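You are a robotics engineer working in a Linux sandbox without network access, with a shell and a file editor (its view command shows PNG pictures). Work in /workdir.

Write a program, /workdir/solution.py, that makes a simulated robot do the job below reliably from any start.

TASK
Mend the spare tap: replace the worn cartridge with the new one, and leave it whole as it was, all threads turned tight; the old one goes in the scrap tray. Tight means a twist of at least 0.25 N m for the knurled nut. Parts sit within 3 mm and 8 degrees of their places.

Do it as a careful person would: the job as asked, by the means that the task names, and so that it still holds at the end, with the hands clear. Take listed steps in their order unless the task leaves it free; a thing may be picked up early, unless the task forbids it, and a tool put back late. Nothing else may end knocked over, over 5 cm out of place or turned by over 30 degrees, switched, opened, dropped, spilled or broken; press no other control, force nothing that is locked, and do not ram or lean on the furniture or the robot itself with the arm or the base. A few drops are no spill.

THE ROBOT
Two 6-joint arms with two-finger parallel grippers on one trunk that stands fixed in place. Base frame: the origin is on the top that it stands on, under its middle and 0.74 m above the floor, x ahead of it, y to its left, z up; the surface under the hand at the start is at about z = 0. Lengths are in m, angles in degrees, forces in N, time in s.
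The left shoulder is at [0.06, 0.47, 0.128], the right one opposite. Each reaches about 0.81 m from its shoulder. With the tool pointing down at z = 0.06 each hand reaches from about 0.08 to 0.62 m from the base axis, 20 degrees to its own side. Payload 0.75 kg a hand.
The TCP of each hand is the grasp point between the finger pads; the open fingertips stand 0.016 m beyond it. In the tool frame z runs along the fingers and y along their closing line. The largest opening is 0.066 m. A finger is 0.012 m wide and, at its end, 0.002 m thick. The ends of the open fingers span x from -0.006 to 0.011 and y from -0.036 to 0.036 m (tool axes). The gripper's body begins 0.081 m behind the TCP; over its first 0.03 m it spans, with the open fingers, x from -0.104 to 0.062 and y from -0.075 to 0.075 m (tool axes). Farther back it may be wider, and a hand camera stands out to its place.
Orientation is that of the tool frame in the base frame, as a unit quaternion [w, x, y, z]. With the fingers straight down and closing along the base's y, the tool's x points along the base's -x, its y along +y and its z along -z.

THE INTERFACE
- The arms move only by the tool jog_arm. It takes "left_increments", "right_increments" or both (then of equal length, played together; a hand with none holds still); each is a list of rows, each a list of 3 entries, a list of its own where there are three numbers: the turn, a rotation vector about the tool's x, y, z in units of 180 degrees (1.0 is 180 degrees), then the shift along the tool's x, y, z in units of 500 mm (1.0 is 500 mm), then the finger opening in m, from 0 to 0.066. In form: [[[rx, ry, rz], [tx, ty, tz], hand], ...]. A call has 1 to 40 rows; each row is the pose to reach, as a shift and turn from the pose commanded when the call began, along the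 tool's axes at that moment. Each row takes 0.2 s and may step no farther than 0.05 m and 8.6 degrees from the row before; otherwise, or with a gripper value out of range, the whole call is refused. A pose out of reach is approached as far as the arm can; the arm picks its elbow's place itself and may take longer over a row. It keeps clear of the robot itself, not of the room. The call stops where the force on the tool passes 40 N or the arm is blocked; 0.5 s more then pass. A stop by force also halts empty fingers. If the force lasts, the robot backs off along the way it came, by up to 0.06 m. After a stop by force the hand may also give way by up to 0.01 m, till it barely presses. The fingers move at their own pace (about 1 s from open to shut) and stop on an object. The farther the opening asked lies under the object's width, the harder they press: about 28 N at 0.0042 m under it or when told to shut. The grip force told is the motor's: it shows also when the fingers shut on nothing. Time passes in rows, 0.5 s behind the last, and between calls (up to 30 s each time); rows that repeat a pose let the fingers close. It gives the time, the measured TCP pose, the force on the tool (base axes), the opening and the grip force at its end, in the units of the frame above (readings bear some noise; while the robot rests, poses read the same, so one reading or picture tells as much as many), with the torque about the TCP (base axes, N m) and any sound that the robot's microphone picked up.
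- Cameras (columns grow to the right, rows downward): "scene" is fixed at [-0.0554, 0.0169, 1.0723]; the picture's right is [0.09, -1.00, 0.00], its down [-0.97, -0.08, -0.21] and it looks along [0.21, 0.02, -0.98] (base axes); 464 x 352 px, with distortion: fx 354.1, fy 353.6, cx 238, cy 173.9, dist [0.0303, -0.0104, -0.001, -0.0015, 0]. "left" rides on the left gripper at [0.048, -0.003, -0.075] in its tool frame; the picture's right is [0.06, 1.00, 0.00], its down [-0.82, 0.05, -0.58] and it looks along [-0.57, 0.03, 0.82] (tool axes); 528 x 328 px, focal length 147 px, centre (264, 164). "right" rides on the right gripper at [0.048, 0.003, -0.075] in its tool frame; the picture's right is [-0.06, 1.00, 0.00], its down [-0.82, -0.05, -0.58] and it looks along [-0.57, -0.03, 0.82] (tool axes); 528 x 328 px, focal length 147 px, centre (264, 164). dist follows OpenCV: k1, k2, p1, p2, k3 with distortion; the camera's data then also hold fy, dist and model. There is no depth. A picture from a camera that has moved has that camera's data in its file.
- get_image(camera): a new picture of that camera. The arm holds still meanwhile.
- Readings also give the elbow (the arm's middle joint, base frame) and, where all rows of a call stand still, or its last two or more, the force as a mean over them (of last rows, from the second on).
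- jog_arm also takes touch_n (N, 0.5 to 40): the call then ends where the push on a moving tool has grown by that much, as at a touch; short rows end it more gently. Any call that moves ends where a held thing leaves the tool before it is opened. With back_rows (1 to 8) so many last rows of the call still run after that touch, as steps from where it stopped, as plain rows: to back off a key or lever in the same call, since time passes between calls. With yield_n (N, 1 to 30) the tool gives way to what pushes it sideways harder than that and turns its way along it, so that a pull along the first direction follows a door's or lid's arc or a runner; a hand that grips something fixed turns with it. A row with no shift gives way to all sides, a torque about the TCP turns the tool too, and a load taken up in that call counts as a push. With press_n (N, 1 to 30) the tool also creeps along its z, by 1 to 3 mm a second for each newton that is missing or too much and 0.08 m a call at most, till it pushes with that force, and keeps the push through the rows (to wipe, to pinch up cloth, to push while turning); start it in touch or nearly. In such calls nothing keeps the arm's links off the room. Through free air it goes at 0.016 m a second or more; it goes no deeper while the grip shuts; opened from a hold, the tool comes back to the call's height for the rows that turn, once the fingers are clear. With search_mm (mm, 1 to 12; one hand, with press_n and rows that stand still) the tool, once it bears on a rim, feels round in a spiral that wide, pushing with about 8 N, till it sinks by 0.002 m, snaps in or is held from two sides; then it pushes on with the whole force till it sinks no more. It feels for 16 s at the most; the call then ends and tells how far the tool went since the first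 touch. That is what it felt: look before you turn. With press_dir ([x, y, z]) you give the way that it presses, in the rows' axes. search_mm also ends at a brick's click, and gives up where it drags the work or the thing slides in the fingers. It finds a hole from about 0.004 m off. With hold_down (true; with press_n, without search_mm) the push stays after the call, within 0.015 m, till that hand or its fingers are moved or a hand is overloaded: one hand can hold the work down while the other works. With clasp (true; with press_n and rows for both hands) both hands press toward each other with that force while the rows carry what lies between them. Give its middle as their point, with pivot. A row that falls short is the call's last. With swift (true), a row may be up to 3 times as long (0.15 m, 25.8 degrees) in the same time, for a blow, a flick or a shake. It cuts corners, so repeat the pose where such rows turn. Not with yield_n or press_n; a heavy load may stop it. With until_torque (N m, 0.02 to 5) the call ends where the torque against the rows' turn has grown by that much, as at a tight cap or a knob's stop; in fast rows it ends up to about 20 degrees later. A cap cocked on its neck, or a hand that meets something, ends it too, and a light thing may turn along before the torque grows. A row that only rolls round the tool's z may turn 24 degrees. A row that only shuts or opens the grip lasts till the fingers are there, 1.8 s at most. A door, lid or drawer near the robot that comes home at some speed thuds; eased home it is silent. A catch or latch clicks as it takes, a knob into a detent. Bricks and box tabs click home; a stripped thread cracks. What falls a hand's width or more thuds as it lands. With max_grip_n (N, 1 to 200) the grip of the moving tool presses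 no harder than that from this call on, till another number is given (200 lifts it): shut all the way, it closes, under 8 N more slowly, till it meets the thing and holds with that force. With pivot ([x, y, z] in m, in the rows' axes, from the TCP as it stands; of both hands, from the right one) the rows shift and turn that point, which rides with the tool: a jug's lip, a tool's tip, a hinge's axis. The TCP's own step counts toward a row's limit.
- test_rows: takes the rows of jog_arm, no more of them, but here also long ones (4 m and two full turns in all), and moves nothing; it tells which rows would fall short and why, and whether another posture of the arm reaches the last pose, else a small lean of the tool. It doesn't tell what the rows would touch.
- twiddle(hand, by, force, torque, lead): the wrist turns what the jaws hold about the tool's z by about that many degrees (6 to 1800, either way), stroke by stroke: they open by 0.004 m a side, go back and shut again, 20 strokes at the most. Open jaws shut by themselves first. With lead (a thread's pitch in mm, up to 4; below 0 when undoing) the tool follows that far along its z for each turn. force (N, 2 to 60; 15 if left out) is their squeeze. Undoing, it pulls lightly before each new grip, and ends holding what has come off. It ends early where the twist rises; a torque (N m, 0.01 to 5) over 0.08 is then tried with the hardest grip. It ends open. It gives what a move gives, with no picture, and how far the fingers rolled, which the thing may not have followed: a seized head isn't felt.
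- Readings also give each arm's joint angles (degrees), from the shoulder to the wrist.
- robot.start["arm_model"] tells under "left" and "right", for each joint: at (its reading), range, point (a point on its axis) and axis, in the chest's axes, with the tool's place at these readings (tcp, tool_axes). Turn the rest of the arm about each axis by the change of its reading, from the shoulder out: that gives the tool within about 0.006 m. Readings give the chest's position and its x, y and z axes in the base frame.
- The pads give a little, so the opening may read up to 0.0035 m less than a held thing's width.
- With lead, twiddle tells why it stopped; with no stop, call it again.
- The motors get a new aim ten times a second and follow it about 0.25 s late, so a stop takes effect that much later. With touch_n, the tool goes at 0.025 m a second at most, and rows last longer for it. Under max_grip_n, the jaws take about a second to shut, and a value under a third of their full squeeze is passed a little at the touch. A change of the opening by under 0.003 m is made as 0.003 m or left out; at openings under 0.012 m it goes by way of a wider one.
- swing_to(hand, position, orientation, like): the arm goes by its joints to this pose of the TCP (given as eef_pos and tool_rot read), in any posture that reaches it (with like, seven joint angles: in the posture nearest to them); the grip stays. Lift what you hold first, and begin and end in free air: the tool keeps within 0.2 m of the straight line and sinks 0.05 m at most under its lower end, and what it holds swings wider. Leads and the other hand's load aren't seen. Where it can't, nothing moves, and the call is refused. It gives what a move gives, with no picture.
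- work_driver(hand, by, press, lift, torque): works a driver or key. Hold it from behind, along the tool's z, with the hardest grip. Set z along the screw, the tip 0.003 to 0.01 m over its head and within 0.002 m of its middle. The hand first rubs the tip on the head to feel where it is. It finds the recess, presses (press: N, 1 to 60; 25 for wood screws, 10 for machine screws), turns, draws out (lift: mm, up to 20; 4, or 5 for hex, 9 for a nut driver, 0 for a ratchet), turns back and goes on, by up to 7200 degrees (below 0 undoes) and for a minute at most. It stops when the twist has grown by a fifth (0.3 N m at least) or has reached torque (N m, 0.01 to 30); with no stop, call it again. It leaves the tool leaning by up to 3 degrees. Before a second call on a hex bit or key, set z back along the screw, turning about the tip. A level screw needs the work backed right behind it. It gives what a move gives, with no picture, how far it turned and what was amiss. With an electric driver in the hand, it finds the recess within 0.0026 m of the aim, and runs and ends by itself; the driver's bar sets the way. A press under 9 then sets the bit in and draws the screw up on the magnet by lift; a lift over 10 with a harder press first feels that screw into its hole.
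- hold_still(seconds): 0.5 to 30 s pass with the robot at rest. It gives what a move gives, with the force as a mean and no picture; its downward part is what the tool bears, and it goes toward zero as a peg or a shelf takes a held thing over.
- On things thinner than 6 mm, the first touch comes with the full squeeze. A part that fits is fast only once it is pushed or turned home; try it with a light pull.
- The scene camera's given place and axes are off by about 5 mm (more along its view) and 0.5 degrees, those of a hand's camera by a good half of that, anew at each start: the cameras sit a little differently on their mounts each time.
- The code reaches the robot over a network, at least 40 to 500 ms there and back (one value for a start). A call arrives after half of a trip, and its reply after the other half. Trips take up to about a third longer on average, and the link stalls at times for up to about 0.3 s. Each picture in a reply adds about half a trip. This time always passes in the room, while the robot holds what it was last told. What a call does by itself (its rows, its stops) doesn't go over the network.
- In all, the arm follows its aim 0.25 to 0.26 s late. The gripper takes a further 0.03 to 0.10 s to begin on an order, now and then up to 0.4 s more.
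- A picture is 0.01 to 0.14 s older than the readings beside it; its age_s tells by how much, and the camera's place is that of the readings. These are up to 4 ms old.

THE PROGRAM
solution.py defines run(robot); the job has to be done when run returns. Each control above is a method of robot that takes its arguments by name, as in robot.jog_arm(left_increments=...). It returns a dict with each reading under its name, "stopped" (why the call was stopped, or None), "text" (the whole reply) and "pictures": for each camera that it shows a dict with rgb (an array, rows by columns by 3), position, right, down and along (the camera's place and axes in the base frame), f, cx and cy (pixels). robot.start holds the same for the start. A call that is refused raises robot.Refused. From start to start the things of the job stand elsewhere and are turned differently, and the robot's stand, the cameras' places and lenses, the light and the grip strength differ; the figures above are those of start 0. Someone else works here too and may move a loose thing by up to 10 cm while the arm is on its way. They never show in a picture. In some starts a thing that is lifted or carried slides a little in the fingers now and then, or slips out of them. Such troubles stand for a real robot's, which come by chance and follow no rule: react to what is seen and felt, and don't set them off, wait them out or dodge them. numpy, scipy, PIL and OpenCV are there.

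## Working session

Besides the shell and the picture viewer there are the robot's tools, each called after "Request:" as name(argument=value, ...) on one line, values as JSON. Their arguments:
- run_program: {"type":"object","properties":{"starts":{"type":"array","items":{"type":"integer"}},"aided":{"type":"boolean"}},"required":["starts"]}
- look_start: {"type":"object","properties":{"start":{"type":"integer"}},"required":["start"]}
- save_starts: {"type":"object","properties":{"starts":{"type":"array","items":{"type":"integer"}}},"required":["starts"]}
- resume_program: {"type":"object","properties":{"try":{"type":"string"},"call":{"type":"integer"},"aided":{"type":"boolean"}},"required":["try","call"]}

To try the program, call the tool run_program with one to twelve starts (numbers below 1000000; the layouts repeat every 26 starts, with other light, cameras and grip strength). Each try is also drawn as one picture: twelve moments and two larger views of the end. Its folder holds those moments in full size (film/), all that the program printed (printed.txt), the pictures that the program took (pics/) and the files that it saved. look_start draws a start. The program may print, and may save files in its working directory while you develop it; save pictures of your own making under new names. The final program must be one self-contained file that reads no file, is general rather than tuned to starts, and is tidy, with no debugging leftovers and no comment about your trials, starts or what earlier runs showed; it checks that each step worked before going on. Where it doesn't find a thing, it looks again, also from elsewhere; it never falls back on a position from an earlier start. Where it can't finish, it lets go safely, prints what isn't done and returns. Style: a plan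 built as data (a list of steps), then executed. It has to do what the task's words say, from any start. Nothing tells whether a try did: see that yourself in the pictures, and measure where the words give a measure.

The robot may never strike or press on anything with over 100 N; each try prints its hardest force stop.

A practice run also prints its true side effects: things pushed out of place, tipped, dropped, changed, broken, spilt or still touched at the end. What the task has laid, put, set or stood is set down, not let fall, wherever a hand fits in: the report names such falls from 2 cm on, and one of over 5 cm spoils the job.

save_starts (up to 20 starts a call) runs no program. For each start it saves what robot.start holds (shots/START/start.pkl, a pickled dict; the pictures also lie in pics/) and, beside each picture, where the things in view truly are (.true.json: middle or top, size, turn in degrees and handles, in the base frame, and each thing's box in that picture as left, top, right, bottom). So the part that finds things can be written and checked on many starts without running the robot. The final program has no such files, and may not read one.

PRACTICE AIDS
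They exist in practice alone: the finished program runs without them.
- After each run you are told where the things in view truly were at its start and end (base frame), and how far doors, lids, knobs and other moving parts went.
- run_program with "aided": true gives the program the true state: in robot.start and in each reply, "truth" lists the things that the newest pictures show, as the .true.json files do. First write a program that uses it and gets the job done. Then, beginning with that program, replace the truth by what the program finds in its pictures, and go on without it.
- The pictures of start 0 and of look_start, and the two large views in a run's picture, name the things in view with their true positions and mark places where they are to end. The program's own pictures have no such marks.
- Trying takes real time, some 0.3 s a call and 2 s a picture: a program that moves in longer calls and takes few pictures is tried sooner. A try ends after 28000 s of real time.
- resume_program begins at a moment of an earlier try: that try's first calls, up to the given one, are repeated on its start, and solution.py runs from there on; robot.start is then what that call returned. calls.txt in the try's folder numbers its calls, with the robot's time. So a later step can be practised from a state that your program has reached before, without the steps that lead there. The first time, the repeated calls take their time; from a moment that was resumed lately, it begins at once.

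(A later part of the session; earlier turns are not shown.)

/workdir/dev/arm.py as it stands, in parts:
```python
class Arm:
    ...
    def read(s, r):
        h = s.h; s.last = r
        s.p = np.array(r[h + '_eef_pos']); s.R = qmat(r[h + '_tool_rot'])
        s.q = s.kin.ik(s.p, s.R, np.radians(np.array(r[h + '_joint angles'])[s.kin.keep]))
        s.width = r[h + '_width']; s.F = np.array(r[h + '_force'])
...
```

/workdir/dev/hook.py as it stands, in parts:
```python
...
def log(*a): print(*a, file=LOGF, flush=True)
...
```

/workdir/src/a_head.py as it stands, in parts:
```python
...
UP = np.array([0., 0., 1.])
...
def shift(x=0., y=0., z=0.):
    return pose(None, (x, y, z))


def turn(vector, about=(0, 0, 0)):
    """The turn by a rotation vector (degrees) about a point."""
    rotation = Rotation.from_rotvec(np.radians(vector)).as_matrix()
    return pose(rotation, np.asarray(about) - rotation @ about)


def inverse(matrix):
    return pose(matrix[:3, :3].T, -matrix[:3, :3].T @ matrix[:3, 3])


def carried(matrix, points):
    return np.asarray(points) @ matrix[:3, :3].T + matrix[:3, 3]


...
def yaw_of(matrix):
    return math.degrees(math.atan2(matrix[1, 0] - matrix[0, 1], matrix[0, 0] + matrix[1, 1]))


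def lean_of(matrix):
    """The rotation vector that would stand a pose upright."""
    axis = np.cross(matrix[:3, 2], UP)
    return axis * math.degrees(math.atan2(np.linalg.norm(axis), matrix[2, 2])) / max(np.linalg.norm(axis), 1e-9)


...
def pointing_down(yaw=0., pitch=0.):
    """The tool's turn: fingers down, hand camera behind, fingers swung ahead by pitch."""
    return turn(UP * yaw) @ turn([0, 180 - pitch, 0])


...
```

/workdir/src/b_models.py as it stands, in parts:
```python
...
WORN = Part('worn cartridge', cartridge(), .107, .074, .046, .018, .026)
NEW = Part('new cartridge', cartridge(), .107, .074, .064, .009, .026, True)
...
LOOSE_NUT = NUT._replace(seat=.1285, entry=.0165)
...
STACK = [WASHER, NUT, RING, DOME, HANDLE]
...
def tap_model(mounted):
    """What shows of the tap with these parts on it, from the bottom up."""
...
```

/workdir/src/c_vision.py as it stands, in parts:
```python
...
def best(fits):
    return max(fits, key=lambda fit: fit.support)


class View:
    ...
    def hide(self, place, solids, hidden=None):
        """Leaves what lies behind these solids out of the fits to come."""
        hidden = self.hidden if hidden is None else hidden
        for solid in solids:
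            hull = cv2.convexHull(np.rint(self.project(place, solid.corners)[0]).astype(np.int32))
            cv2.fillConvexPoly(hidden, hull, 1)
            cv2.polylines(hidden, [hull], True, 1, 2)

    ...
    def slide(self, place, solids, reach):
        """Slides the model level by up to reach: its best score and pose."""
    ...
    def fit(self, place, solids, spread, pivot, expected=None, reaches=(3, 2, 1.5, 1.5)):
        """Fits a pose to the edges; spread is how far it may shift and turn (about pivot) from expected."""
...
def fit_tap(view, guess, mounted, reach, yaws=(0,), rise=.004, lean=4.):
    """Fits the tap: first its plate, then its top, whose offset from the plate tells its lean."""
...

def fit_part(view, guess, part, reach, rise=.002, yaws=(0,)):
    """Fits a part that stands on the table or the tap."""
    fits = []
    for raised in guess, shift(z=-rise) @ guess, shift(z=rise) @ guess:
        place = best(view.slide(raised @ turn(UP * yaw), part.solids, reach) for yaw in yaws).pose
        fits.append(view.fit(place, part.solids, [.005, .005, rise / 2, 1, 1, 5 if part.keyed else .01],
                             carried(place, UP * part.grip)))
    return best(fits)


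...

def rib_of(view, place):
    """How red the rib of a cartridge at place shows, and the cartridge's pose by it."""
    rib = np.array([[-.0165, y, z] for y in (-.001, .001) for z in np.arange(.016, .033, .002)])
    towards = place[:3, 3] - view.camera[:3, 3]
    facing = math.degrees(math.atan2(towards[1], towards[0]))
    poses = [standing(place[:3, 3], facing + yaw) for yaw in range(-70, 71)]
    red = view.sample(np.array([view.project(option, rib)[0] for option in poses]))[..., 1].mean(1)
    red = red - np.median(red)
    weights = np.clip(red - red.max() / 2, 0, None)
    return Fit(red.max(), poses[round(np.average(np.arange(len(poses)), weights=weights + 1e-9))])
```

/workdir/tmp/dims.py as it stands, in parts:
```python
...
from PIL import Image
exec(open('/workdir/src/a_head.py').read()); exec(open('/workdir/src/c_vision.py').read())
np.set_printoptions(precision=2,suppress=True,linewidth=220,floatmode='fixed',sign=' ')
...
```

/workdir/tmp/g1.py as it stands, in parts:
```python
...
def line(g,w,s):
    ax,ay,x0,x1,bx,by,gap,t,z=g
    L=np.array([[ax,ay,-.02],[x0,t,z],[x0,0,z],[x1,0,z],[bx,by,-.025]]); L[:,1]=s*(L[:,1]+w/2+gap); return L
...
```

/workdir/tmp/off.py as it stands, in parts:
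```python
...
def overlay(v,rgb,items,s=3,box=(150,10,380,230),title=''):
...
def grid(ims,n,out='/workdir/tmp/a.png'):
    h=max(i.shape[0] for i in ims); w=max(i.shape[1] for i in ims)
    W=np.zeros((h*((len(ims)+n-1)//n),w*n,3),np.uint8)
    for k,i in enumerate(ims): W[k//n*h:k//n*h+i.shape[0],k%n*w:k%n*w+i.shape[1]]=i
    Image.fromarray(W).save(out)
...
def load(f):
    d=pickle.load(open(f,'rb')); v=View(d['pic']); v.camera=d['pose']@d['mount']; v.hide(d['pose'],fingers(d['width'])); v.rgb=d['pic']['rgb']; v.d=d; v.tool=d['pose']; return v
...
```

```bash
cd /workdir; export OMP_NUM_THREADS=1 OPENBLAS_NUM_THREADS=1; cat > tmp/p1.py <<'E'
exec(open('/workdir/tmp/off.py').read())
import re
TN={'new cartridge':'new cartridge','thrust washer':'thrust washer','knurled nut':'knurled nut','limiter ring':'limiter ring','dome cover':'dome cover','mixer handle':'mixer handle','worn cartridge':'worn cartridge'}
PARTS = {p.name: p for p in STACK + [WORN, NEW]}; PARTS['loose'] = LOOSE_NUT
for d in sorted(glob.glob('/workdir/runs/030_start*')):
    F=pickle.load(open(d+'/fits.pkl','rb'))
    for a,b in zip(F,F[1:]):
        if a[1]=='fit_held' and b[1]=='fit_tap' and a[0]==b[0]:
            D=pickle.load(open(d+'/v%03d.pkl'%a[0],'rb')); st=D['state']; arm=st[D['side']]; part=PARTS[arm['part']]
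            T={t['name']:t for t in D['truth'] if 'centre' in t}
            if part.name not in T: print(d[-2:],a[0],part.name,'no truth'); continue
            y=np.radians(T['spare tap']['yaw']+90); ax=np.array(T['spare tap']['centre'][:2])+.03*np.array([np.cos(y),np.sin(y)])
            tr=(np.array(T[part.name]['centre'][:2])-ax)*1000
            R=D['pose']; yw=yaw_of(R@inverse(pointing_down())); Q=turn(-UP*yw)[:2,:2]
            mid=UP*part.height/2
            e1=(carried(a[2],mid)-carried(b[2],UP*.15))[:2]*1000
            e2=(carried(R@arm['hold'],mid)-carried(st['tap'],UP*.15))[:2]*1000
            e3=(carried(R@arm['hold'],mid)-carried(b[2],UP*.15))[:2]*1000
            print(d[-2:],a[0],part.name[:10].ljust(10),'sup %.2f %.2f'%(a[3],b[3]),'vis',Q@(e1-tr),'kin',Q@(e2-tr),'hold+vis',Q@(e3-tr),'tilt',T[part.name].get('tilt'))
E
python3 tmp/p1.py; grep -h -E "g (0|[0-9]|1[0-9]|2[0-4])\.[0-9] " runs/030_start*/log.txt | wc -l; python3 - <<'E'
import pickle,glob
for d in sorted(glob.glob('/workdir/runs/030_start*')):
    C,_=pickle.load(open(d+'/calls.pkl','rb'))
    for n,kw,r in C:
        for h in('left','right'):
            k=h+'_increments'
            if k in kw and kw[k][2]==0 and r[h+'_grip_force']<28: print(d[-2:],n,h,r[h+'_width'],r[h+'_grip_force'],r['stopped'])
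E
```

```text
51 350 new cartri sup 0.73 0.73 vis [-0.13  3.01] kin [ 0.67  3.08] hold+vis [ 1.06  2.91] tilt 0
51 391 thrust was sup 0.61 0.73 vis [ 0.41 -0.23] kin [ 0.26  0.10] hold+vis [ 0.42 -0.18] tilt 1
51 414 thrust was sup 0.69 0.72 vis [ 1.00  0.66] kin [ 0.72  0.70] hold+vis [ 0.90  0.67] tilt 0
51 437 thrust was sup 0.68 0.80 vis [ 0.72  0.54] kin [ 0.54  0.84] hold+vis [ 0.66  0.58] tilt 2
51 484 knurled nu sup 0.35 0.73 vis [ 2.42 -0.63] kin [ 1.85 -0.88] hold+vis [ 2.21  0.23] tilt 3
51 504 knurled nu sup 0.34 0.71 vis [ 2.25 -0.39] kin [ 3.28 -2.87] hold+vis [ 1.78  0.47] tilt 2
52 349 new cartri sup 0.87 0.64 vis [ 3.44  3.01] kin [ 3.17  2.92] hold+vis [ 1.39  2.88] tilt 2
52 390 thrust was sup 0.58 0.84 vis [-0.75  0.38] kin [-0.29  0.47] hold+vis [ 0.72 -0.03] tilt 2
52 413 thrust was sup 0.62 0.84 vis [-0.71  0.48] kin [-0.64  0.12] hold+vis [ 0.44  0.10] tilt 2
52 437 thrust was sup 0.67 0.85 vis [-0.31  0.90] kin [-0.25  0.66] hold+vis [ 0.72  0.51] tilt 1
52 483 knurled nu sup 0.83 0.87 vis [ 1.18 -0.22] kin [ 1.15 -0.44] hold+vis [ 1.52 -0.27] tilt 3
52 580 limiter ri sup 0.75 0.81 vis [ 0.10  1.07] kin [-0.34  0.95] hold+vis [ 0.67  0.76] tilt 2
52 625 dome cover sup 0.61 0.89 vis [-1.50  0.37] kin [-5.13  0.22] hold+vis [-5.20  0.40] tilt 2
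52 640 dome cover sup 0.30 0.86 vis [-7.70  0.76] kin [-6.02  0.39] hold+vis [-6.48 -0.04] tilt 23
52 651 dome cover sup 0.29 0.89 vis [-7.08  0.93] kin [-5.53 -0.11] hold+vis [-5.86  0.16] tilt 19
53 356 new cartri sup 0.52 0.57 vis [ 2.67  2.80] kin [ 8.17  4.89] hold+vis [ 5.93  2.86] tilt 3
53 373 new cartri sup 0.46 0.53 vis [ 4.09  2.25] kin [ 10.22   4.59] hold+vis [ 8.29  2.14] tilt 5
53 390 new cartri sup 0.65 0.52 vis [ 3.48 -0.07] kin [ 10.79   4.01] hold+vis [ 9.12 -0.04] tilt 8
54 354 new cartri sup 0.59 0.82 vis [-0.87  1.28] kin [ 2.97  1.27] hold+vis [ 2.21  1.53] tilt 0
54 365 new cartri sup 0.51 0.84 vis [-0.53  1.99] kin [ 2.29  1.51] hold+vis [ 1.96  1.99] tilt 2
54 404 thrust was sup 0.65 0.80 vis [-0.53  0.71] kin [-1.10  0.65] hold+vis [-0.52  0.52] tilt 2
54 428 thrust was sup 0.66 0.76 vis [-0.88  0.15] kin [-1.13 -0.04] hold+vis [-0.78  0.05] tilt 2
54 452 thrust was sup 0.68 0.75 vis [-0.74 -0.29] kin [-1.14 -0.02] hold+vis [-0.78 -0.41] tilt 3
55 334 new cartri sup 0.89 0.77 vis [-0.19  1.00] kin [-0.58  1.04] hold+vis [-0.24  0.85] tilt 1
55 386 thrust was sup 0.68 0.81 vis [-0.37 -0.65] kin [-1.02 -0.87] hold+vis [-0.58 -0.95] tilt 4
55 409 thrust was sup 0.62 0.81 vis [-0.74 -0.01] kin [ 0.06 -1.59] hold+vis [-1.01 -0.48] tilt 3
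55 433 thrust was sup 0.68 0.82 vis [-0.20  0.20] kin [-0.05 -1.08] hold+vis [-0.40 -0.15] tilt 3
56 354 new cartri sup 0.85 0.80 vis [ 2.11  1.61] kin [ 0.65  0.36] hold+vis [ 2.14  1.42] tilt 1
56 393 thrust was sup 0.72 0.84 vis [-1.17  0.22] kin [ 0.17  0.13] hold+vis [ 0.14  0.35] tilt 3
56 415 thrust was sup 0.67 0.80 vis [-1.42  0.36] kin [-0.25 -0.07] hold+vis [-0.34  0.48] tilt 1
56 438 thrust was sup 0.71 0.83 vis [-0.71  0.58] kin [-0.01  0.27] hold+vis [ 0.33  0.75] tilt 1
58 356 new cartri sup 0.75 0.87 vis [-0.63  2.04] kin [-0.89  2.23] hold+vis [-0.38  2.10] tilt 1
58 404 thrust was sup 0.75 0.85 vis [ 0.35 -0.15] kin [ 1.71 -0.49] hold+vis [ 1.07 -0.43] tilt 1
58 452 knurled nu sup 0.83 0.88 vis [ 1.60  1.20] kin [ 1.81  0.72] hold+vis [ 2.11  1.01] tilt 1
58 549 limiter ri sup 0.86 0.86 vis [ 1.21  0.48] kin [ 0.89 -0.12] hold+vis [ 1.32  0.15] tilt 1
58 594 dome cover sup 0.41 0.88 vis [-1.39  0.00] kin [ 0.78  0.30] hold+vis [ 0.33 -0.25] tilt 1
58 622 dome cover sup 0.39 0.91 vis [-5.94  1.35] kin [ 0.79  0.56] hold+vis [-4.37  1.01] tilt 2
58 649 dome cover sup 0.37 0.89 vis [-0.37  0.75] kin [ 1.40  1.07] hold+vis [ 1.18  0.50] tilt 2
59 347 new cartri sup 0.90 0.88 vis [-0.33  1.39] kin [ 0.57  1.90] hold+vis [ 0.45  1.42] tilt 0
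59 398 thrust was sup 0.71 0.82 vis [ 0.44 -0.58] kin [ 1.33 -0.96] hold+vis [ 1.50 -0.96] tilt 1
59 420 thrust was sup 0.72 0.81 vis [ 0.12 -0.32] kin [ 0.75 -0.57] hold+vis [ 1.05 -0.48] tilt 2
59 442 thrust was sup 0.73 0.82 vis [ 0.46  0.20] kin [ 1.32 -0.26] hold+vis [ 1.39 -0.01] tilt 3
60 357 new cartri sup 0.84 0.82 vis [ 0.79  2.48] kin [ 1.02  0.79] hold+vis [ 1.91  2.27] tilt 1
60 394 thrust was sup 0.78 0.78 vis [-0.92 -0.77] kin [-1.66 -0.78] hold+vis [-1.58 -0.86] tilt 2
60 416 thrust was sup 0.79 0.79 vis [-0.61 -1.18] kin [-1.30 -0.60] hold+vis [-1.16 -1.31] tilt 3
60 439 thrust was sup 0.78 0.81 vis [-0.11 -0.72] kin [-0.90 -0.45] hold+vis [-0.67 -0.87] tilt 3
2311
50 211 right 0.0462 0.2 None
50 212 right 0.007 0.0 stopped in row 1 (right hand): the held thing left the tool; the commanded pose is now the measured one
51 519 right 0.0 26.1 stopped in row 3 (right hand): the held thing left the tool; the commanded pose is now the measured one
57 129 left 0.0307 0.7 None
61 130 right 0.0 25.6 stopped in row 6 (right hand): the held thing left the tool; the commanded pose is now the measured one
```

```bash
cd /workdir; ./lg 030_start54 tap,new 338 380 | cut -c1-200 | grep -v -E "^ #(34[4-9]|35[01])"; echo; ./lg 030_start51 tap,nut 464 504 | cut -c1-200 | grep -v -E "^ #(47[0-6]|48[5-9])"
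```

```text
 #338 look tap [164, 9, 67] y-89.0 t0; new [77, 242, 41] y-112.0 t0
 fit_part 0.49 [84.0 239.1 3.7] yaw -1.8 lean [0.8 0.5]
 rib_of 0.23 [84.0 239.1 3.7] yaw -23.3 lean [0.0 0.0]
 #339 450s l [82.6 240.6 124.9] yaw -112.8 lean [-0.2 0.0] F [0.0, 2.7, -1.0] Tz -0.01 w 52.5 g 0.1
 #340 450s l [82.8 234.0 120.0] yaw -113.3 lean [0.4 0.0] F [0.2, -0.4, 2.8] Tz 0.06 w 52.5 g 0.0
 #341 look tap [164, 9, 67] y-89.0 t0; new [77, 242, 41] y-112.0 t0
 fit_part 0.56 [82.8 238.5 3.4] yaw -22.2 lean [0.9 -0.1]
 #342 452s l [82.6 235.7 109.6] yaw -113.4 lean [0.1 -0.0] F [0.6, -0.7, 1.5] Tz 0.03 w 30.6 g 0.0
 #343 453s l [82.5 236.5 99.0] yaw -113.4 lean [0.1 -0.2] F [0.0, 0.1, 1.3] Tz 0.01 w 30.6 g 0.1
 #352 465s l [192.4 5.3 246.8] yaw -87.8 lean [0.1 -0.3] F [-1.7, 5.9, -3.1] Tz -0.03 w 7.8 g 32.4
 #353 466s l [195.7 3.1 227.2] yaw -87.6 lean [-0.3 -0.4] F [0.5, -3.9, 1.0] Tz 0.01 w 7.8 g 33.4
 #354 look tap [164, 9, 67] y-89.0 t0; new [193, 10, 189] y-89.0 t0
 fit_held 0.59 [194.6 9.1 152.9] yaw 2.4 lean [-0.7 -0.7]
 fit_tap 0.82 [194.2 7.9 -4.0] yaw 2.5 lean [-0.3 -0.2] top [194.7 7.2 146.0] armlean [-1.1 3.0]
 #355 468s l [196.2 3.9 209.9] yaw -87.8 lean [-1.3 -0.5] F [2.3, -8.0, 2.1] Tz 0.03 w 7.8 g 33.2
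 #356 469s l [196.3 4.2 207.6] yaw -87.8 lean [-1.3 -0.5] F [2.1, -6.5, 2.6] Tz -0.02 w 7.8 g 33.1
 #357 470s l [196.3 4.2 207.2] yaw -87.8 lean [-1.2 -0.6] F [2.1, -6.4, 2.1] Tz 0.02 w 7.8 g 32.8
 #358 471s l [196.2 4.2 206.9] yaw -87.5 lean [-1.2 -0.8] F [1.9, -4.1, 1.0] Tz -0.05 w 7.8 g 33.0
 #359 472s l [196.1 4.2 206.4] yaw -87.4 lean [-0.8 -0.8] F [3.0, -8.8, 6.8] Tz 0.01 w 7.8 g 33.4
 #360 look tap [164, 9, 67] y-89.0 t0; new [193, 11, 168] y-89.0 t0
 #361 476s l [196.4 5.1 182.2] yaw -87.5 lean [-0.3 -0.8] F [0.8, -2.7, 3.9] Tz -0.04 w 7.8 g 33.4 {'press_n': 8.0, 'search_mm': 4} ['the left tool went since the first touch: [0.0, 0.0007, -0.0241]',
 #362 look tap [164, 9, 67] y-89.0 t0; new [193, 11, 144] y-89.0 t2
!! TROUBLE the new cartridge does not go in
 #363 478s l [196.5 7.9 241.2] yaw -87.3 lean [-0.0 -0.3] F [-1.6, 5.9, -3.2] Tz -0.01 w 7.8 g 33.6
 #364 479s l [194.9 4.2 232.4] yaw -87.6 lean [-0.1 -0.2] F [-0.1, -1.4, 1.8] Tz -0.01 w 7.8 g 32.8
 #365 look tap [164, 9, 67] y-89.0 t0; new [192, 10, 194] y-89.0 t2
 fit_held 0.51 [194.8 9.0 158.5] yaw 2.3 lean [-0.4 0.5]
 fit_tap 0.84 [194.2 7.7 -3.6] yaw 2.6 lean [-0.0 -0.1] top [194.5 7.6 146.4] armlean [-1.1 3.0]
 #366 480s l [195.3 3.6 214.4] yaw -87.8 lean [-0.9 -0.4] F [1.9, -4.1, 1.0] Tz -0.01 w 7.8 g 33.1
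 #367 481s l [195.3 4.0 212.4] yaw -87.8 lean [-1.0 -0.3] F [1.0, -3.3, 0.4] Tz 0.0 w 7.8 g 33.4
 #368 482s l [195.7 4.3 206.4] yaw -87.8 lean [-1.4 -0.4] F [2.1, -8.0, 3.8] Tz 0.0 w 7.8 g 32.4
 #369 483s l [195.7 4.4 206.3] yaw -87.8 lean [-1.2 -0.4] F [2.5, -8.2, 4.8] Tz -0.01 w 7.8 g 33.3
 #370 484s l [195.6 4.8 206.3] yaw -87.7 lean [-0.9 -0.2] F [2.8, -8.7, 6.1] Tz -0.01 w 7.8 g 33.2
 #371 look tap [164, 9, 67] y-89.0 t0; new [192, 11, 168] y-89.0 t1
 #372 503s l [196.9 4.2 180.8] yaw -87.5 lean [0.1 -0.1] F [-2.6, 4.3, 9.8] Tz 0.04 w 7.8 g 33.2 {'press_n': 8.0, 'search_mm': 4} ['the left tool went since the first touch: [0.0012, -0.0008, -0.0016]
 #373 look tap [164, 9, 67] y-89.0 t0; new [193, 10, 144] y-88.0 t1
 #374 504s l [196.9 4.0 180.8] yaw -87.5 lean [0.1 -0.1] F [-3.1, 4.1, 8.5] Tz -0.01 w 7.8 g 32.6
 #375 505s l [197.0 3.8 180.8] yaw -87.6 lean [-0.0 -0.1] F [-1.6, 4.0, 7.1] Tz -0.02 w 7.8 g 33.1
 #376 506s l [197.1 3.8 180.8] yaw -87.6 lean [-0.1 -0.2] F [-1.4, 2.5, 2.1] Tz 0.02 w 7.8 g 32.9
 #377 508s l [202.2 6.0 177.2] yaw -87.0 lean [-0.7 -0.3] F [1.0, 0.2, 1.2] Tz -0.03 w 28.9 g 0.0
 #378 508s l [202.3 6.9 181.1] yaw -87.0 lean [-1.0 -0.5] F [-0.9, 5.4, -3.5] Tz -0.02 w 28.9 g 0.1
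 #379 509s l [202.1 6.6 188.3] yaw -86.9 lean [-0.9 -0.4] F [-2.0, 5.9, -2.4] Tz 0.04 w 28.9 g 0.0
 #380 510s l [202.2 6.2 195.5] yaw -86.9 lean [-0.9 -0.4] F [-1.3, 5.3, -2.6] Tz -0.01 w 28.9 g 0.0

 #464 607s r [287.0 -354.2 124.3] yaw 0.2 lean [-0.6 0.6] F [0.8, 0.6, 1.9] Tz 0.03 w 63.7 g 0.1
 #465 look tap [181, -30, 67] y-94.0 t0; nut [282, -352, 13] y-40.0 t0
 fit_part 0.71 [283.1 -350.7 -2.7] yaw -0.0 lean [-0.0 0.3]
 #466 609s r [285.1 -352.7 121.5] yaw 0.1 lean [0.2 0.2] F [-2.3, -0.9, 0.5] Tz -0.03 w 63.7 g 0.1
 #467 610s r [286.5 -350.8 68.8] yaw -0.4 lean [0.1 0.3] F [0.0, -0.5, 1.1] Tz 0.01 w 63.7 g 0.0
 #468 look tap [181, -30, 67] y-94.0 t0; nut [282, -352, 13] y-40.0 t0
 fit_part 0.63 [283.3 -354.2 -2.1] yaw 0.0 lean [0.5 -0.2]
 #469 611s r [285.9 -352.2 56.7] yaw 0.2 lean [-0.0 -0.2] F [0.7, 0.6, 1.8] Tz 0.02 w 63.7 g 0.0
 #477 619s r [286.3 -354.3 18.1] yaw -0.2 lean [-0.1 -0.2] F [0.5, -0.1, 2.0] Tz 0.01 w 63.7 g 0.0
 #478 620s r [285.6 -354.3 16.8] yaw -0.1 lean [-0.1 -0.2] F [0.7, -0.3, 4.9] Tz 0.01 w 63.4 g 0.0
 #479 622s r [285.2 -352.4 16.6] yaw -0.1 lean [-0.2 -0.2] F [0.0, 0.6, 5.8] Tz 0.02 w 45.7 g 32.9
 #480 look tap [181, -30, 67] y-94.0 t0; nut [282, -351, 13] y-40.0 t0
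 fit_held 0.54 [281.8 -351.5 -0.7] yaw 0.0 lean [-2.8 -2.2]
 #481 624s r [279.8 -355.6 58.9] yaw -0.1 lean [0.4 -1.8] F [0.5, -0.2, -3.3] Tz 0.01 w 46.1 g 33.3
 #482 628s r [213.0 -36.8 242.3] yaw -5.4 lean [0.1 0.7] F [-1.0, -4.3, -4.1] Tz 0.06 w 46.1 g 32.5
 #483 629s r [213.7 -32.8 231.5] yaw -5.8 lean [-0.4 0.6] F [-0.1, 1.2, 0.7] Tz -0.01 w 46.1 g 32.8
 #484 look tap [181, -30, 67] y-94.0 t0; nut [209, -29, 215] y-49.0 t3
 fit_held 0.35 [211.8 -33.4 213.3] yaw -5.6 lean [0.3 0.1]
 fit_tap 0.73 [212.0 -34.6 -3.1] yaw -5.6 lean [-0.4 0.2] top [211.4 -35.6 146.9] armlean [1.0 -1.6]
 #490 635s r [213.9 -34.3 172.3] yaw -5.6 lean [-0.4 -0.1] F [1.2, 5.7, 1.3] Tz 0.01 w 46.1 g 33.1
 #491 636s r [213.4 -34.8 168.1] yaw -5.7 lean [-0.2 -0.2] F [2.7, 5.4, -0.1] Tz 0.01 w 46.1 g 32.8
 #492 637s r [213.6 -34.5 166.2] yaw -5.7 lean [-0.4 -0.1] F [2.1, 4.2, -0.2] Tz -0.01 w 46.1 g 32.6
 #493 638s r [213.8 -34.5 165.4] yaw -5.8 lean [-0.6 -0.1] F [2.4, 3.6, 4.2] Tz 0.0 w 46.1 g 32.8
 #494 639s r [214.7 -35.2 164.3] yaw -5.8 lean [-0.5 0.2] F [2.6, 4.1, 2.7] Tz -0.02 w 46.1 g 32.9
 #495 640s r [214.2 -35.8 162.0] yaw -5.8 lean [-0.4 0.1] F [2.8, 2.8, 1.0] Tz 0.03 w 46.1 g 32.9
 #496 641s r [214.1 -35.8 161.9] yaw -5.7 lean [-0.8 0.3] F [1.6, 0.3, 5.5] Tz 0.03 w 46.1 g 33.1
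 #497 642s r [214.2 -35.9 161.8] yaw -5.8 lean [-0.9 0.1] F [1.1, 1.1, 4.4] Tz 0.05 w 46.1 g 33.4
 #498 643s r [214.3 -35.8 161.5] yaw -5.7 lean [-1.0 0.2] F [1.3, -0.6, 8.2] Tz 0.02 w 46.1 g 32.6
 #499 look tap [181, -30, 67] y-94.0 t0; nut [209, -31, 145] y-48.0 t2
 #500 657s r [215.1 -37.6 155.0] yaw -7.8 lean [-4.7 0.8] F [1.5, 2.8, -2.5] Tz -0.02 w 46.4 g 32.6 {'press_n': 8.0, 'search_mm': 4} ['the right tool went since the first touch: [0.0006, -0.0016, -0.0
 #501 look tap [181, -30, 67] y-94.0 t0; nut [210, -32, 141] y-50.0 t0
!! TROUBLE the knurled nut does not go on
 #502 658s r [214.8 -36.8 240.4] yaw -5.7 lean [-0.5 -0.4] F [-1.1, -5.6, -3.0] Tz -0.01 w 46.1 g 33.3
 #503 659s r [213.8 -33.2 232.4] yaw -5.6 lean [-0.7 0.2] F [-0.7, 0.1, 1.2] Tz 0.01 w 46.1 g 33.3
 #504 look tap [182, -33, 67] y-94.0 t0; nut [209, -30, 215] y-49.0 t2
 fit_held 0.34 [212.3 -33.5 214.2] yaw -5.4 lean [0.1 0.0]
 fit_tap 0.71 [212.7 -37.0 -2.7] yaw -5.7 lean [-0.4 -0.1] top [213.0 -38.0 147.3] armlean [1.0 -1.6]
```

```bash
cd /workdir; export OMP_NUM_THREADS=1 OPENBLAS_NUM_THREADS=1; cat > tmp/p2.py <<'E'
exec(open('/workdir/tmp/off.py').read())
PARTS = {p.name: p for p in STACK + [WORN, NEW]}; PARTS['loose'] = LOOSE_NUT
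def show(run,s,n,box=(150,10,380,230),sc=2):
    d=glob.glob(f'/workdir/runs/{run:03d}_start{s}')[0]; v=load(d+'/v%03d.pkl'%n); F=[f for f in pickle.load(open(d+'/fits.pkl','rb')) if f[0]==n]
    st=v.d['state']; items=[]
    for f in F:
        if f[1]=='fit_tap': items.append((f[2],tap_model([PARTS[m] for m in st['mounted']])))
        elif f[4]: items.append((f[2],PARTS[f[4][0]].solids))
    return overlay(v,v.rgb,items,sc,box,f'{s} #{n} '+' '.join('%.2f'%f[3] for f in F))
if __name__=='__main__':
    grid([show(30,*map(int,a.split(':')),sc=2) for a in sys.argv[1:]],3)
E
python3 tmp/p2.py 52:606 52:609 52:625 58:594 51:484 53:333
```

```text
(no output)
```

View /workdir/tmp/a.png

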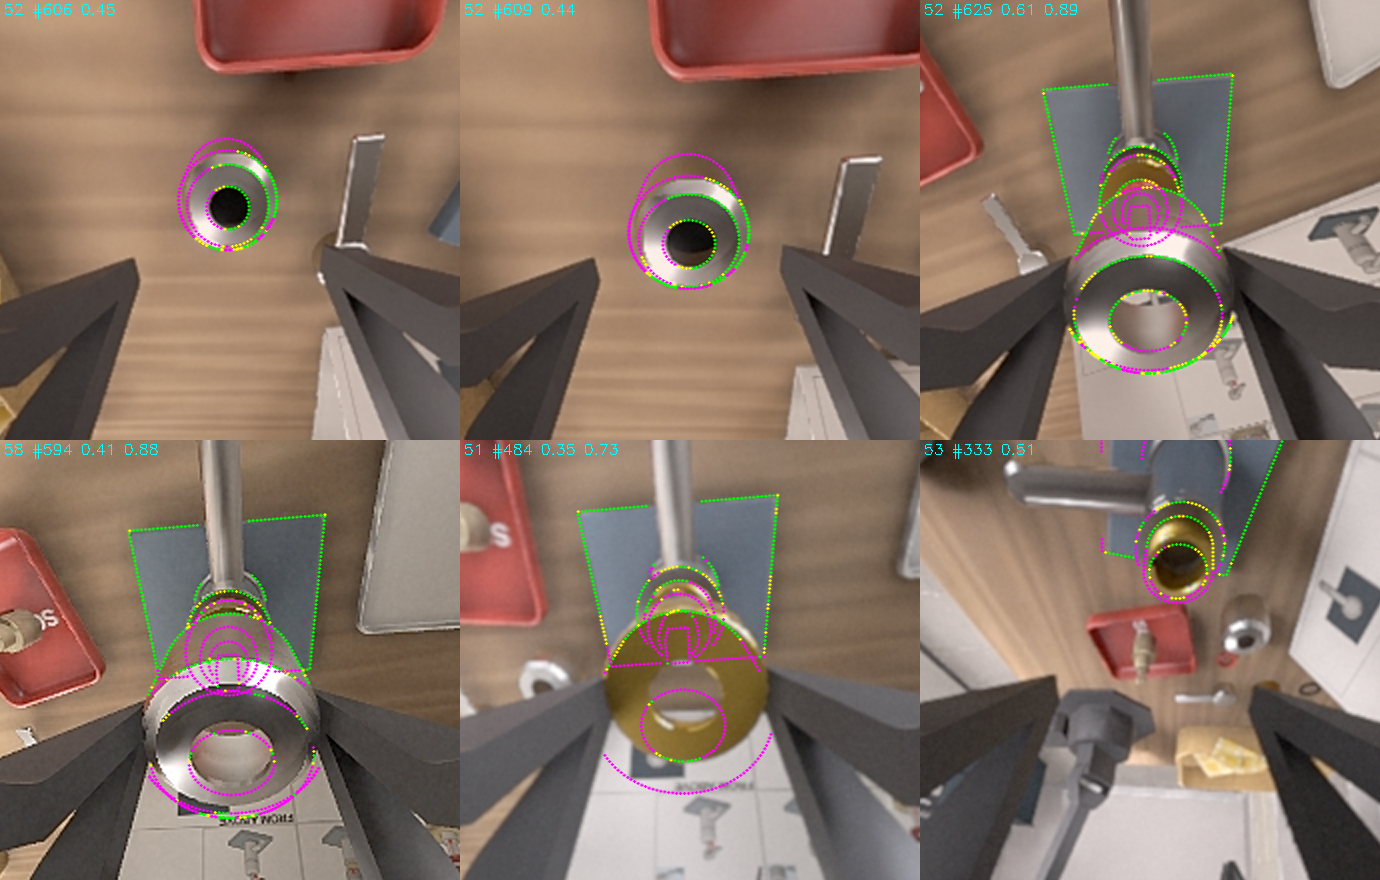

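```bash
cd /workdir; export OMP_NUM_THREADS=1 OPENBLAS_NUM_THREADS=1; nproc; cp -r src src_v030; python3 - <<'E'
import re
s=open('src/c_vision.py').read()
a=s.index('def fit_part'); b=s.index('def rib_of')
s=s[:a]+'''def along_sight(view, place, rise):
    """The pose that is higher by rise and shows at the same place of the picture."""
    sight = view.camera[:3, 3] - place[:3, 3]
    return shift(*sight * rise / sight[2]) @ place


def fit_part(view, guess, part, reach, rise=.006, yaws=(0,)):
    """Fits a part that stands on something, up to rise higher or lower than guessed."""
    starts = [best(view.slide(along_sight(view, guess, height) @ turn(UP * yaw), part.solids, reach) for yaw in yaws)
              for height in np.linspace(-rise, rise, 1 + 2 * round(rise / .003))]
    spread = [.005, .005, .003, 1.5, 1.5, 5 if part.keyed else .01]
    return best(view.fit(place, part.solids, spread, carried(place, UP * part.grip), reaches=(2, 1.5, 1.5))
                for _, place in sorted(starts, key=lambda fit: -fit.support)[:3])


def fit_held(view, tool, hold, part):
    """Fits a part that is in the fingers, where it may have slid down or swung round their closing line."""
    guess = tool @ hold
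    pivot = carried(guess, UP * part.grip)
    starts = [view.slide(shift(z=-slid) @ turn(tool[:3, 1] * swing, pivot) @ guess, part.solids, .005)
              for slid in np.arange(-.006, .02, .003) for swing in (-12, -6, 0, 6, 12)]
    spread = [.002, .002, .002, 2, 2, 3 if part.keyed else .01]
    return best(view.fit(place, part.solids, spread, carried(place, UP * part.grip), reaches=(2, 1.5, 1.5))
                for _, place in sorted(starts, key=lambda fit: -fit.support)[:4])


'''+s[b:]
open('src/c_vision.py','w').write(s)
E
cat > tmp/p3.py <<'E'
exec(open('/workdir/tmp/off.py').read())
from multiprocessing import Pool
PARTS = {p.name: p for p in STACK + [WORN, NEW]}; PARTS['loose'] = LOOSE_NUT
def jobs(run):
  for d in sorted(glob.glob(f'/workdir/runs/{run:03d}_start*')):
    F=pickle.load(open(d+'/fits.pkl','rb'))
    for a,b in zip(F,F[1:]):
        if a[1]=='fit_held' and b[1]=='fit_tap' and a[0]==b[0]: yield d,a[0]
def one(j):
    d,n=j; v=load(d+'/v%03d.pkl'%n); D=v.d; st=D['state']; arm=st[D['side']]; part=PARTS[arm['part']]
    T={t['name']:t for t in D['truth'] if 'centre' in t}
    y=np.radians(T['spare tap']['yaw']+90); u=np.array([np.cos(y),np.sin(y),0]); ax=np.array([*T['spare tap']['centre'][:2],0])+.03*u
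    tr=(np.array(T[part.name]['centre'])-ax+(u*.001 if part is NEW else 0))*1000
    R=D['pose']; yw=yaw_of(R@inverse(pointing_down())); Q=turn(-UP*yw)[:3,:3]
    t=time.time(); h=fit_held(v,R,arm['hold'],part); t=time.time()-t; v.hide(h.pose,part.solids)
    tp=fit_tap(v,st['tap'],[PARTS[m] for m in st['mounted']],.006,rise=.003,lean=1)
    mid=UP*part.height/2
    e=(carried(h.pose,mid)-carried(tp.pose,UP*.15)+UP*.15)*1000
    k=(carried(R@arm['hold'],mid)-carried(st['tap'],UP*.15)+UP*.15)*1000
    return part.name,'%s %d %s sup %.2f %.2f vis %s kin %s tilt %s fit %s dz tap %.1f  %.1fs'%(d[-2:],n,part.name[:7],h.support,tp.support,Q@(e-tr),Q@(k-tr),T[part.name].get('tilt'),(Q@lean_of(h.pose))[:2],(tp.pose-st['tap'])[2,3]*1000,t)
if __name__=='__main__':
    for r in sorted(Pool(4).map(one,list(jobs(30)))): print(r[1])
E
python3 tmp/p3.py | sed 's/\(\.[0-9]\)[0-9]\([] ]\)/\1\2/g'
```

```text
1
52 625 dome co sup 0.6 0.8 vis [-0.5 -0.0 -0.3] kin [-5.1  0.2  5.0] tilt 2 fit [ 0.3  0.9] dz tap -0.9  0.8s
52 640 dome co sup 0.4 0.8 vis [-3.9 -0.7  2.2] kin [-6.0  0.3  5.1] tilt 23 fit [ -1.0 -13.3] dz tap -2.8  0.7s
52 651 dome co sup 0.3 0.9 vis [-10.4   0.8   6.9] kin [-5.5 -0.1  3.6] tilt 19 fit [-0.2  7.3] dz tap -1.1  0.7s
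58 594 dome co sup 0.6 0.8 vis [ 2.4 -0.7 -1.9] kin [ 0.7  0.3  6.3] tilt 1 fit [ 1.9  1.2] dz tap 0.4  0.6s
58 622 dome co sup 0.6 0.8 vis [-2.7  0.1  0.9] kin [ 0.7  0.5  6.2] tilt 2 fit [ 2.1  4.6] dz tap -2.1  0.8s
58 649 dome co sup 0.6 0.8 vis [ 3.1 -0.1 -1.6] kin [ 1.4  1.0  6.0] tilt 2 fit [ 2.9  3.6] dz tap 0.3  0.7s
51 484 knurled sup 0.6 0.8 vis [ 0.9  0.9 -2.4] kin [ 1.8 -0.8 12.9] tilt 3 fit [ 0.1  2.7] dz tap 1.3  0.8s
51 504 knurled sup 0.6 0.8 vis [ 0.8  0.1 -1.8] kin [ 3.2 -2.8 14.0] tilt 2 fit [ 1.0  2.0] dz tap 1.3  0.8s
52 483 knurled sup 0.8 0.8 vis [ 1.5 -0.3 -2.3] kin [ 1.1 -0.4 -0.9] tilt 3 fit [ 0.0  2.0] dz tap 0.8  0.4s
58 452 knurled sup 0.8 0.8 vis [ 1.7  1.2  0.6] kin [ 1.8  0.7 -0.9] tilt 1 fit [ 1.2  1.0] dz tap 0.6  0.6s
52 580 limiter sup 0.7 0.8 vis [ 1.3  0.8 -3.8] kin [-0.3  0.9  0.5] tilt 2 fit [-1.1  5.2] dz tap 1.3  0.3s
58 549 limiter sup 0.9 0.8 vis [ 1.8  0.5 -2.0] kin [ 0.8 -0.1  0.3] tilt 1 fit [ 0.6  4.3] dz tap 0.5  0.4s
51 350 new car sup 0.7 0.7 vis [-0.6  2.0 -0.6] kin [ 0.6  2.0 -2.4] tilt 0 fit [ 0.6  0.3] dz tap -1.2  0.3s
52 349 new car sup 0.8 0.7 vis [ 2.8  2.0 -3.1] kin [ 3.2  1.9 -1.9] tilt 2 fit [ 1.0 -0.4] dz tap 2.0  0.6s
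53 356 new car sup 0.6 0.5 vis [  4.8   1.8 -20.6] kin [  8.2   3.8 -11.5] tilt 3 fit [ 1.1  0.3] dz tap 2.7  0.5s
53 373 new car sup 0.7 0.5 vis [  2.8   1.3 -17.3] kin [ 10.2   3.6 -14.1] tilt 5 fit [-0.2 -3.9] dz tap 3.0  0.6s
53 390 new car sup 0.6 0.5 vis [  3.4  -1.2 -13.9] kin [ 10.8   3.0 -15.2] tilt 8 fit [ 0.8 -6.9] dz tap -3.1  0.5s
54 354 new car sup 0.8 0.7 vis [ 2.3  0.9 -2.1] kin [ 2.9  0.2  5.7] tilt 0 fit [ 0.9 -1.5] dz tap -0.2  0.4s
54 365 new car sup 0.7 0.8 vis [ 0.6  0.7 -2.7] kin [ 2.2  0.5  6.0] tilt 2 fit [ 0.2  0.6] dz tap 1.8  0.4s
55 334 new car sup 0.9 0.7 vis [ 0.4 -0.0 -0.9] kin [-0.6  0.0 -1.4] tilt 1 fit [ 0.4 -1.4] dz tap -3.5  0.3s
56 354 new car sup 0.8 0.8 vis [ 0.5 -0.1 -0.5] kin [ 0.6 -0.6 -2.3] tilt 1 fit [-0.0 -0.5] dz tap 1.9  0.3s
58 356 new car sup 0.8 0.8 vis [-0.8  1.0  1.4] kin [-0.9  1.2  0.7] tilt 1 fit [ 0.5 -0.5] dz tap 1.1  0.3s
59 347 new car sup 0.9 0.8 vis [-0.3  0.3  2.8] kin [ 0.6  0.9  2.8] tilt 0 fit [ 0.0  0.0] dz tap -0.3  0.2s
60 357 new car sup 0.8 0.8 vis [ 0.9  1.9  2.8] kin [ 1.0 -0.2  2.0] tilt 1 fit [ 0.1  0.1] dz tap -2.3  0.3s
51 391 thrust  sup 0.6 0.7 vis [ 2.6 -0.4 -5.7] kin [ 0.2  0.1  4.7] tilt 1 fit [ 0.1  6.0] dz tap 3.2  0.6s
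51 414 thrust  sup 0.6 0.7 vis [ 2.0  0.4 -1.7] kin [ 0.7  0.7  4.8] tilt 0 fit [ 0.3  0.1] dz tap 1.4  0.5s
51 437 thrust  sup 0.7 0.8 vis [ 1.5  0.3 -1.8] kin [ 0.5  0.8  3.5] tilt 2 fit [ 1.7 -0.5] dz tap 1.0  0.6s
52 390 thrust  sup 0.6 0.8 vis [ 1.2  0.0 -1.9] kin [-0.2  0.4  4.9] tilt 2 fit [-0.1  5.8] dz tap 1.7  0.4s
52 413 thrust  sup 0.7 0.8 vis [ 1.0  0.1 -0.8] kin [-0.6  0.1  4.2] tilt 2 fit [ 0.5  5.5] dz tap 0.1  0.3s
52 437 thrust  sup 0.6 0.8 vis [ 1.7  0.5 -2.9] kin [-0.2  0.6  3.5] tilt 1 fit [ 0.5  5.3] dz tap 1.6  0.4s
54 404 thrust  sup 0.7 0.8 vis [ 1.8  0.6 -3.6] kin [-1.1  0.6  5.1] tilt 2 fit [ 0.1  4.3] dz tap 1.9  0.4s
54 428 thrust  sup 0.7 0.7 vis [ 0.5  0.1 -1.7] kin [-1.1 -0.0  4.5] tilt 2 fit [-0.9  0.8] dz tap 2.0  0.4s
54 452 thrust  sup 0.7 0.7 vis [ 0.5 -0.0 -0.6] kin [-1.1 -0.0  4.7] tilt 3 fit [-1.6  0.9] dz tap 0.4  0.4s
55 386 thrust  sup 0.8 0.8 vis [ 1.8 -1.0 -3.4] kin [-1.0 -0.8  5.3] tilt 4 fit [ 2.2 -0.1] dz tap 3.6  0.4s
55 409 thrust  sup 0.7 0.8 vis [ 1.0 -0.1 -0.9] kin [ 0.0 -1.5  5.9] tilt 3 fit [ 1.3  0.9] dz tap 1.9  0.4s
55 433 thrust  sup 0.7 0.8 vis [ 1.5 -0.0 -0.9] kin [-0.0 -1.0  5.4] tilt 3 fit [ 1.8 -0.2] dz tap 1.7  0.5s
56 393 thrust  sup 0.7 0.8 vis [ 0.1  0.2  0.8] kin [ 0.1  0.1  4.9] tilt 3 fit [ 0.7  4.6] dz tap 0.4  0.4s
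56 415 thrust  sup 0.7 0.8 vis [ 0.7  0.4 -1.5] kin [-0.2 -0.0  5.6] tilt 1 fit [ 0.0  4.8] dz tap 2.8  0.4s
56 438 thrust  sup 0.7 0.8 vis [ 1.3  0.8 -0.8] kin [-0.0  0.2  5.8] tilt 1 fit [ 0.3  4.8] dz tap 2.3  0.3s
58 404 thrust  sup 0.7 0.8 vis [ 2.1 -0.3 -1.1] kin [ 1.7 -0.4  4.0] tilt 1 fit [ 0.4  4.8] dz tap 1.9  0.4s
59 398 thrust  sup 0.7 0.8 vis [ 1.3 -0.7 -0.5] kin [ 1.3 -0.9  3.8] tilt 1 fit [ 0.0 -0.0] dz tap 0.8  0.5s
59 420 thrust  sup 0.7 0.8 vis [ 0.6 -0.2  1.2] kin [ 0.7 -0.5  4.0] tilt 2 fit [ 1.0 -0.1] dz tap -1.0  0.5s
59 442 thrust  sup 0.7 0.8 vis [ 1.2  0.0 -0.4] kin [ 1.3 -0.2  3.9] tilt 3 fit [ 1.1 -0.9] dz tap 0.8  0.5s
60 394 thrust  sup 0.8 0.7 vis [ 0.6 -0.6 -1.2] kin [-1.6 -0.7  4.9] tilt 2 fit [ 0.3  0.3] dz tap 1.7  0.4s
60 416 thrust  sup 0.8 0.7 vis [ 0.6 -1.0  0.0] kin [-1.3 -0.6  4.0] tilt 3 fit [-1.3  3.8] dz tap 0.1  0.4s
60 439 thrust  sup 0.8 0.8 vis [ 1.2 -0.5  0.4] kin [-0.9 -0.4  4.6] tilt 3 fit [-1.1  3.5] dz tap 0.1  0.3s
```

```bash
cd /workdir; cat > tmp/moves.py <<'E'
import sys,glob,pickle,re,numpy as np
# things that jumped between looks while not in a hand
for d in sorted(glob.glob('/workdir/runs/%s_start*'%sys.argv[1])):
    last={}; held=set(); step=''
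    for l in open(d+'/log.txt'):
        if l.startswith('=='): step=l.split(': ')[1].strip(); held.add(step)
        if ' look ' not in l: continue
        n=l.split()[0]
        for m in re.finditer(r'(\w+) \[(-?\d+), (-?\d+), (-?\d+)\] y(\S+) t(\w+)',l):
            k=m.group(1); p=np.array([int(x) for x in m.group(2,3,4)])
            if k in last and np.linalg.norm((p-last[k][0])[:2])>12 and abs(p[2]-last[k][0][2])<6 and (p[2]<70): print(d.split('/')[-1],k,last[k][1],n,last[k][0],p,'yaw',last[k][2],m.group(5),'|',step)
            last[k]=p,n,m.group(5)
E
python3 tmp/moves.py 030; for r in 01 02; do python3 tmp/moves.py "$r?" 2>/dev/null | head -20; done
```

```text
022_start49 nut #333 #336 [304 369  13] [360 407  13] yaw -46.0 -45.0 | put on the thrust washer
022_start49 nut #336 #339 [360 407  13] [371 414  13] yaw -45.0 -45.0 | put on the thrust washer
```

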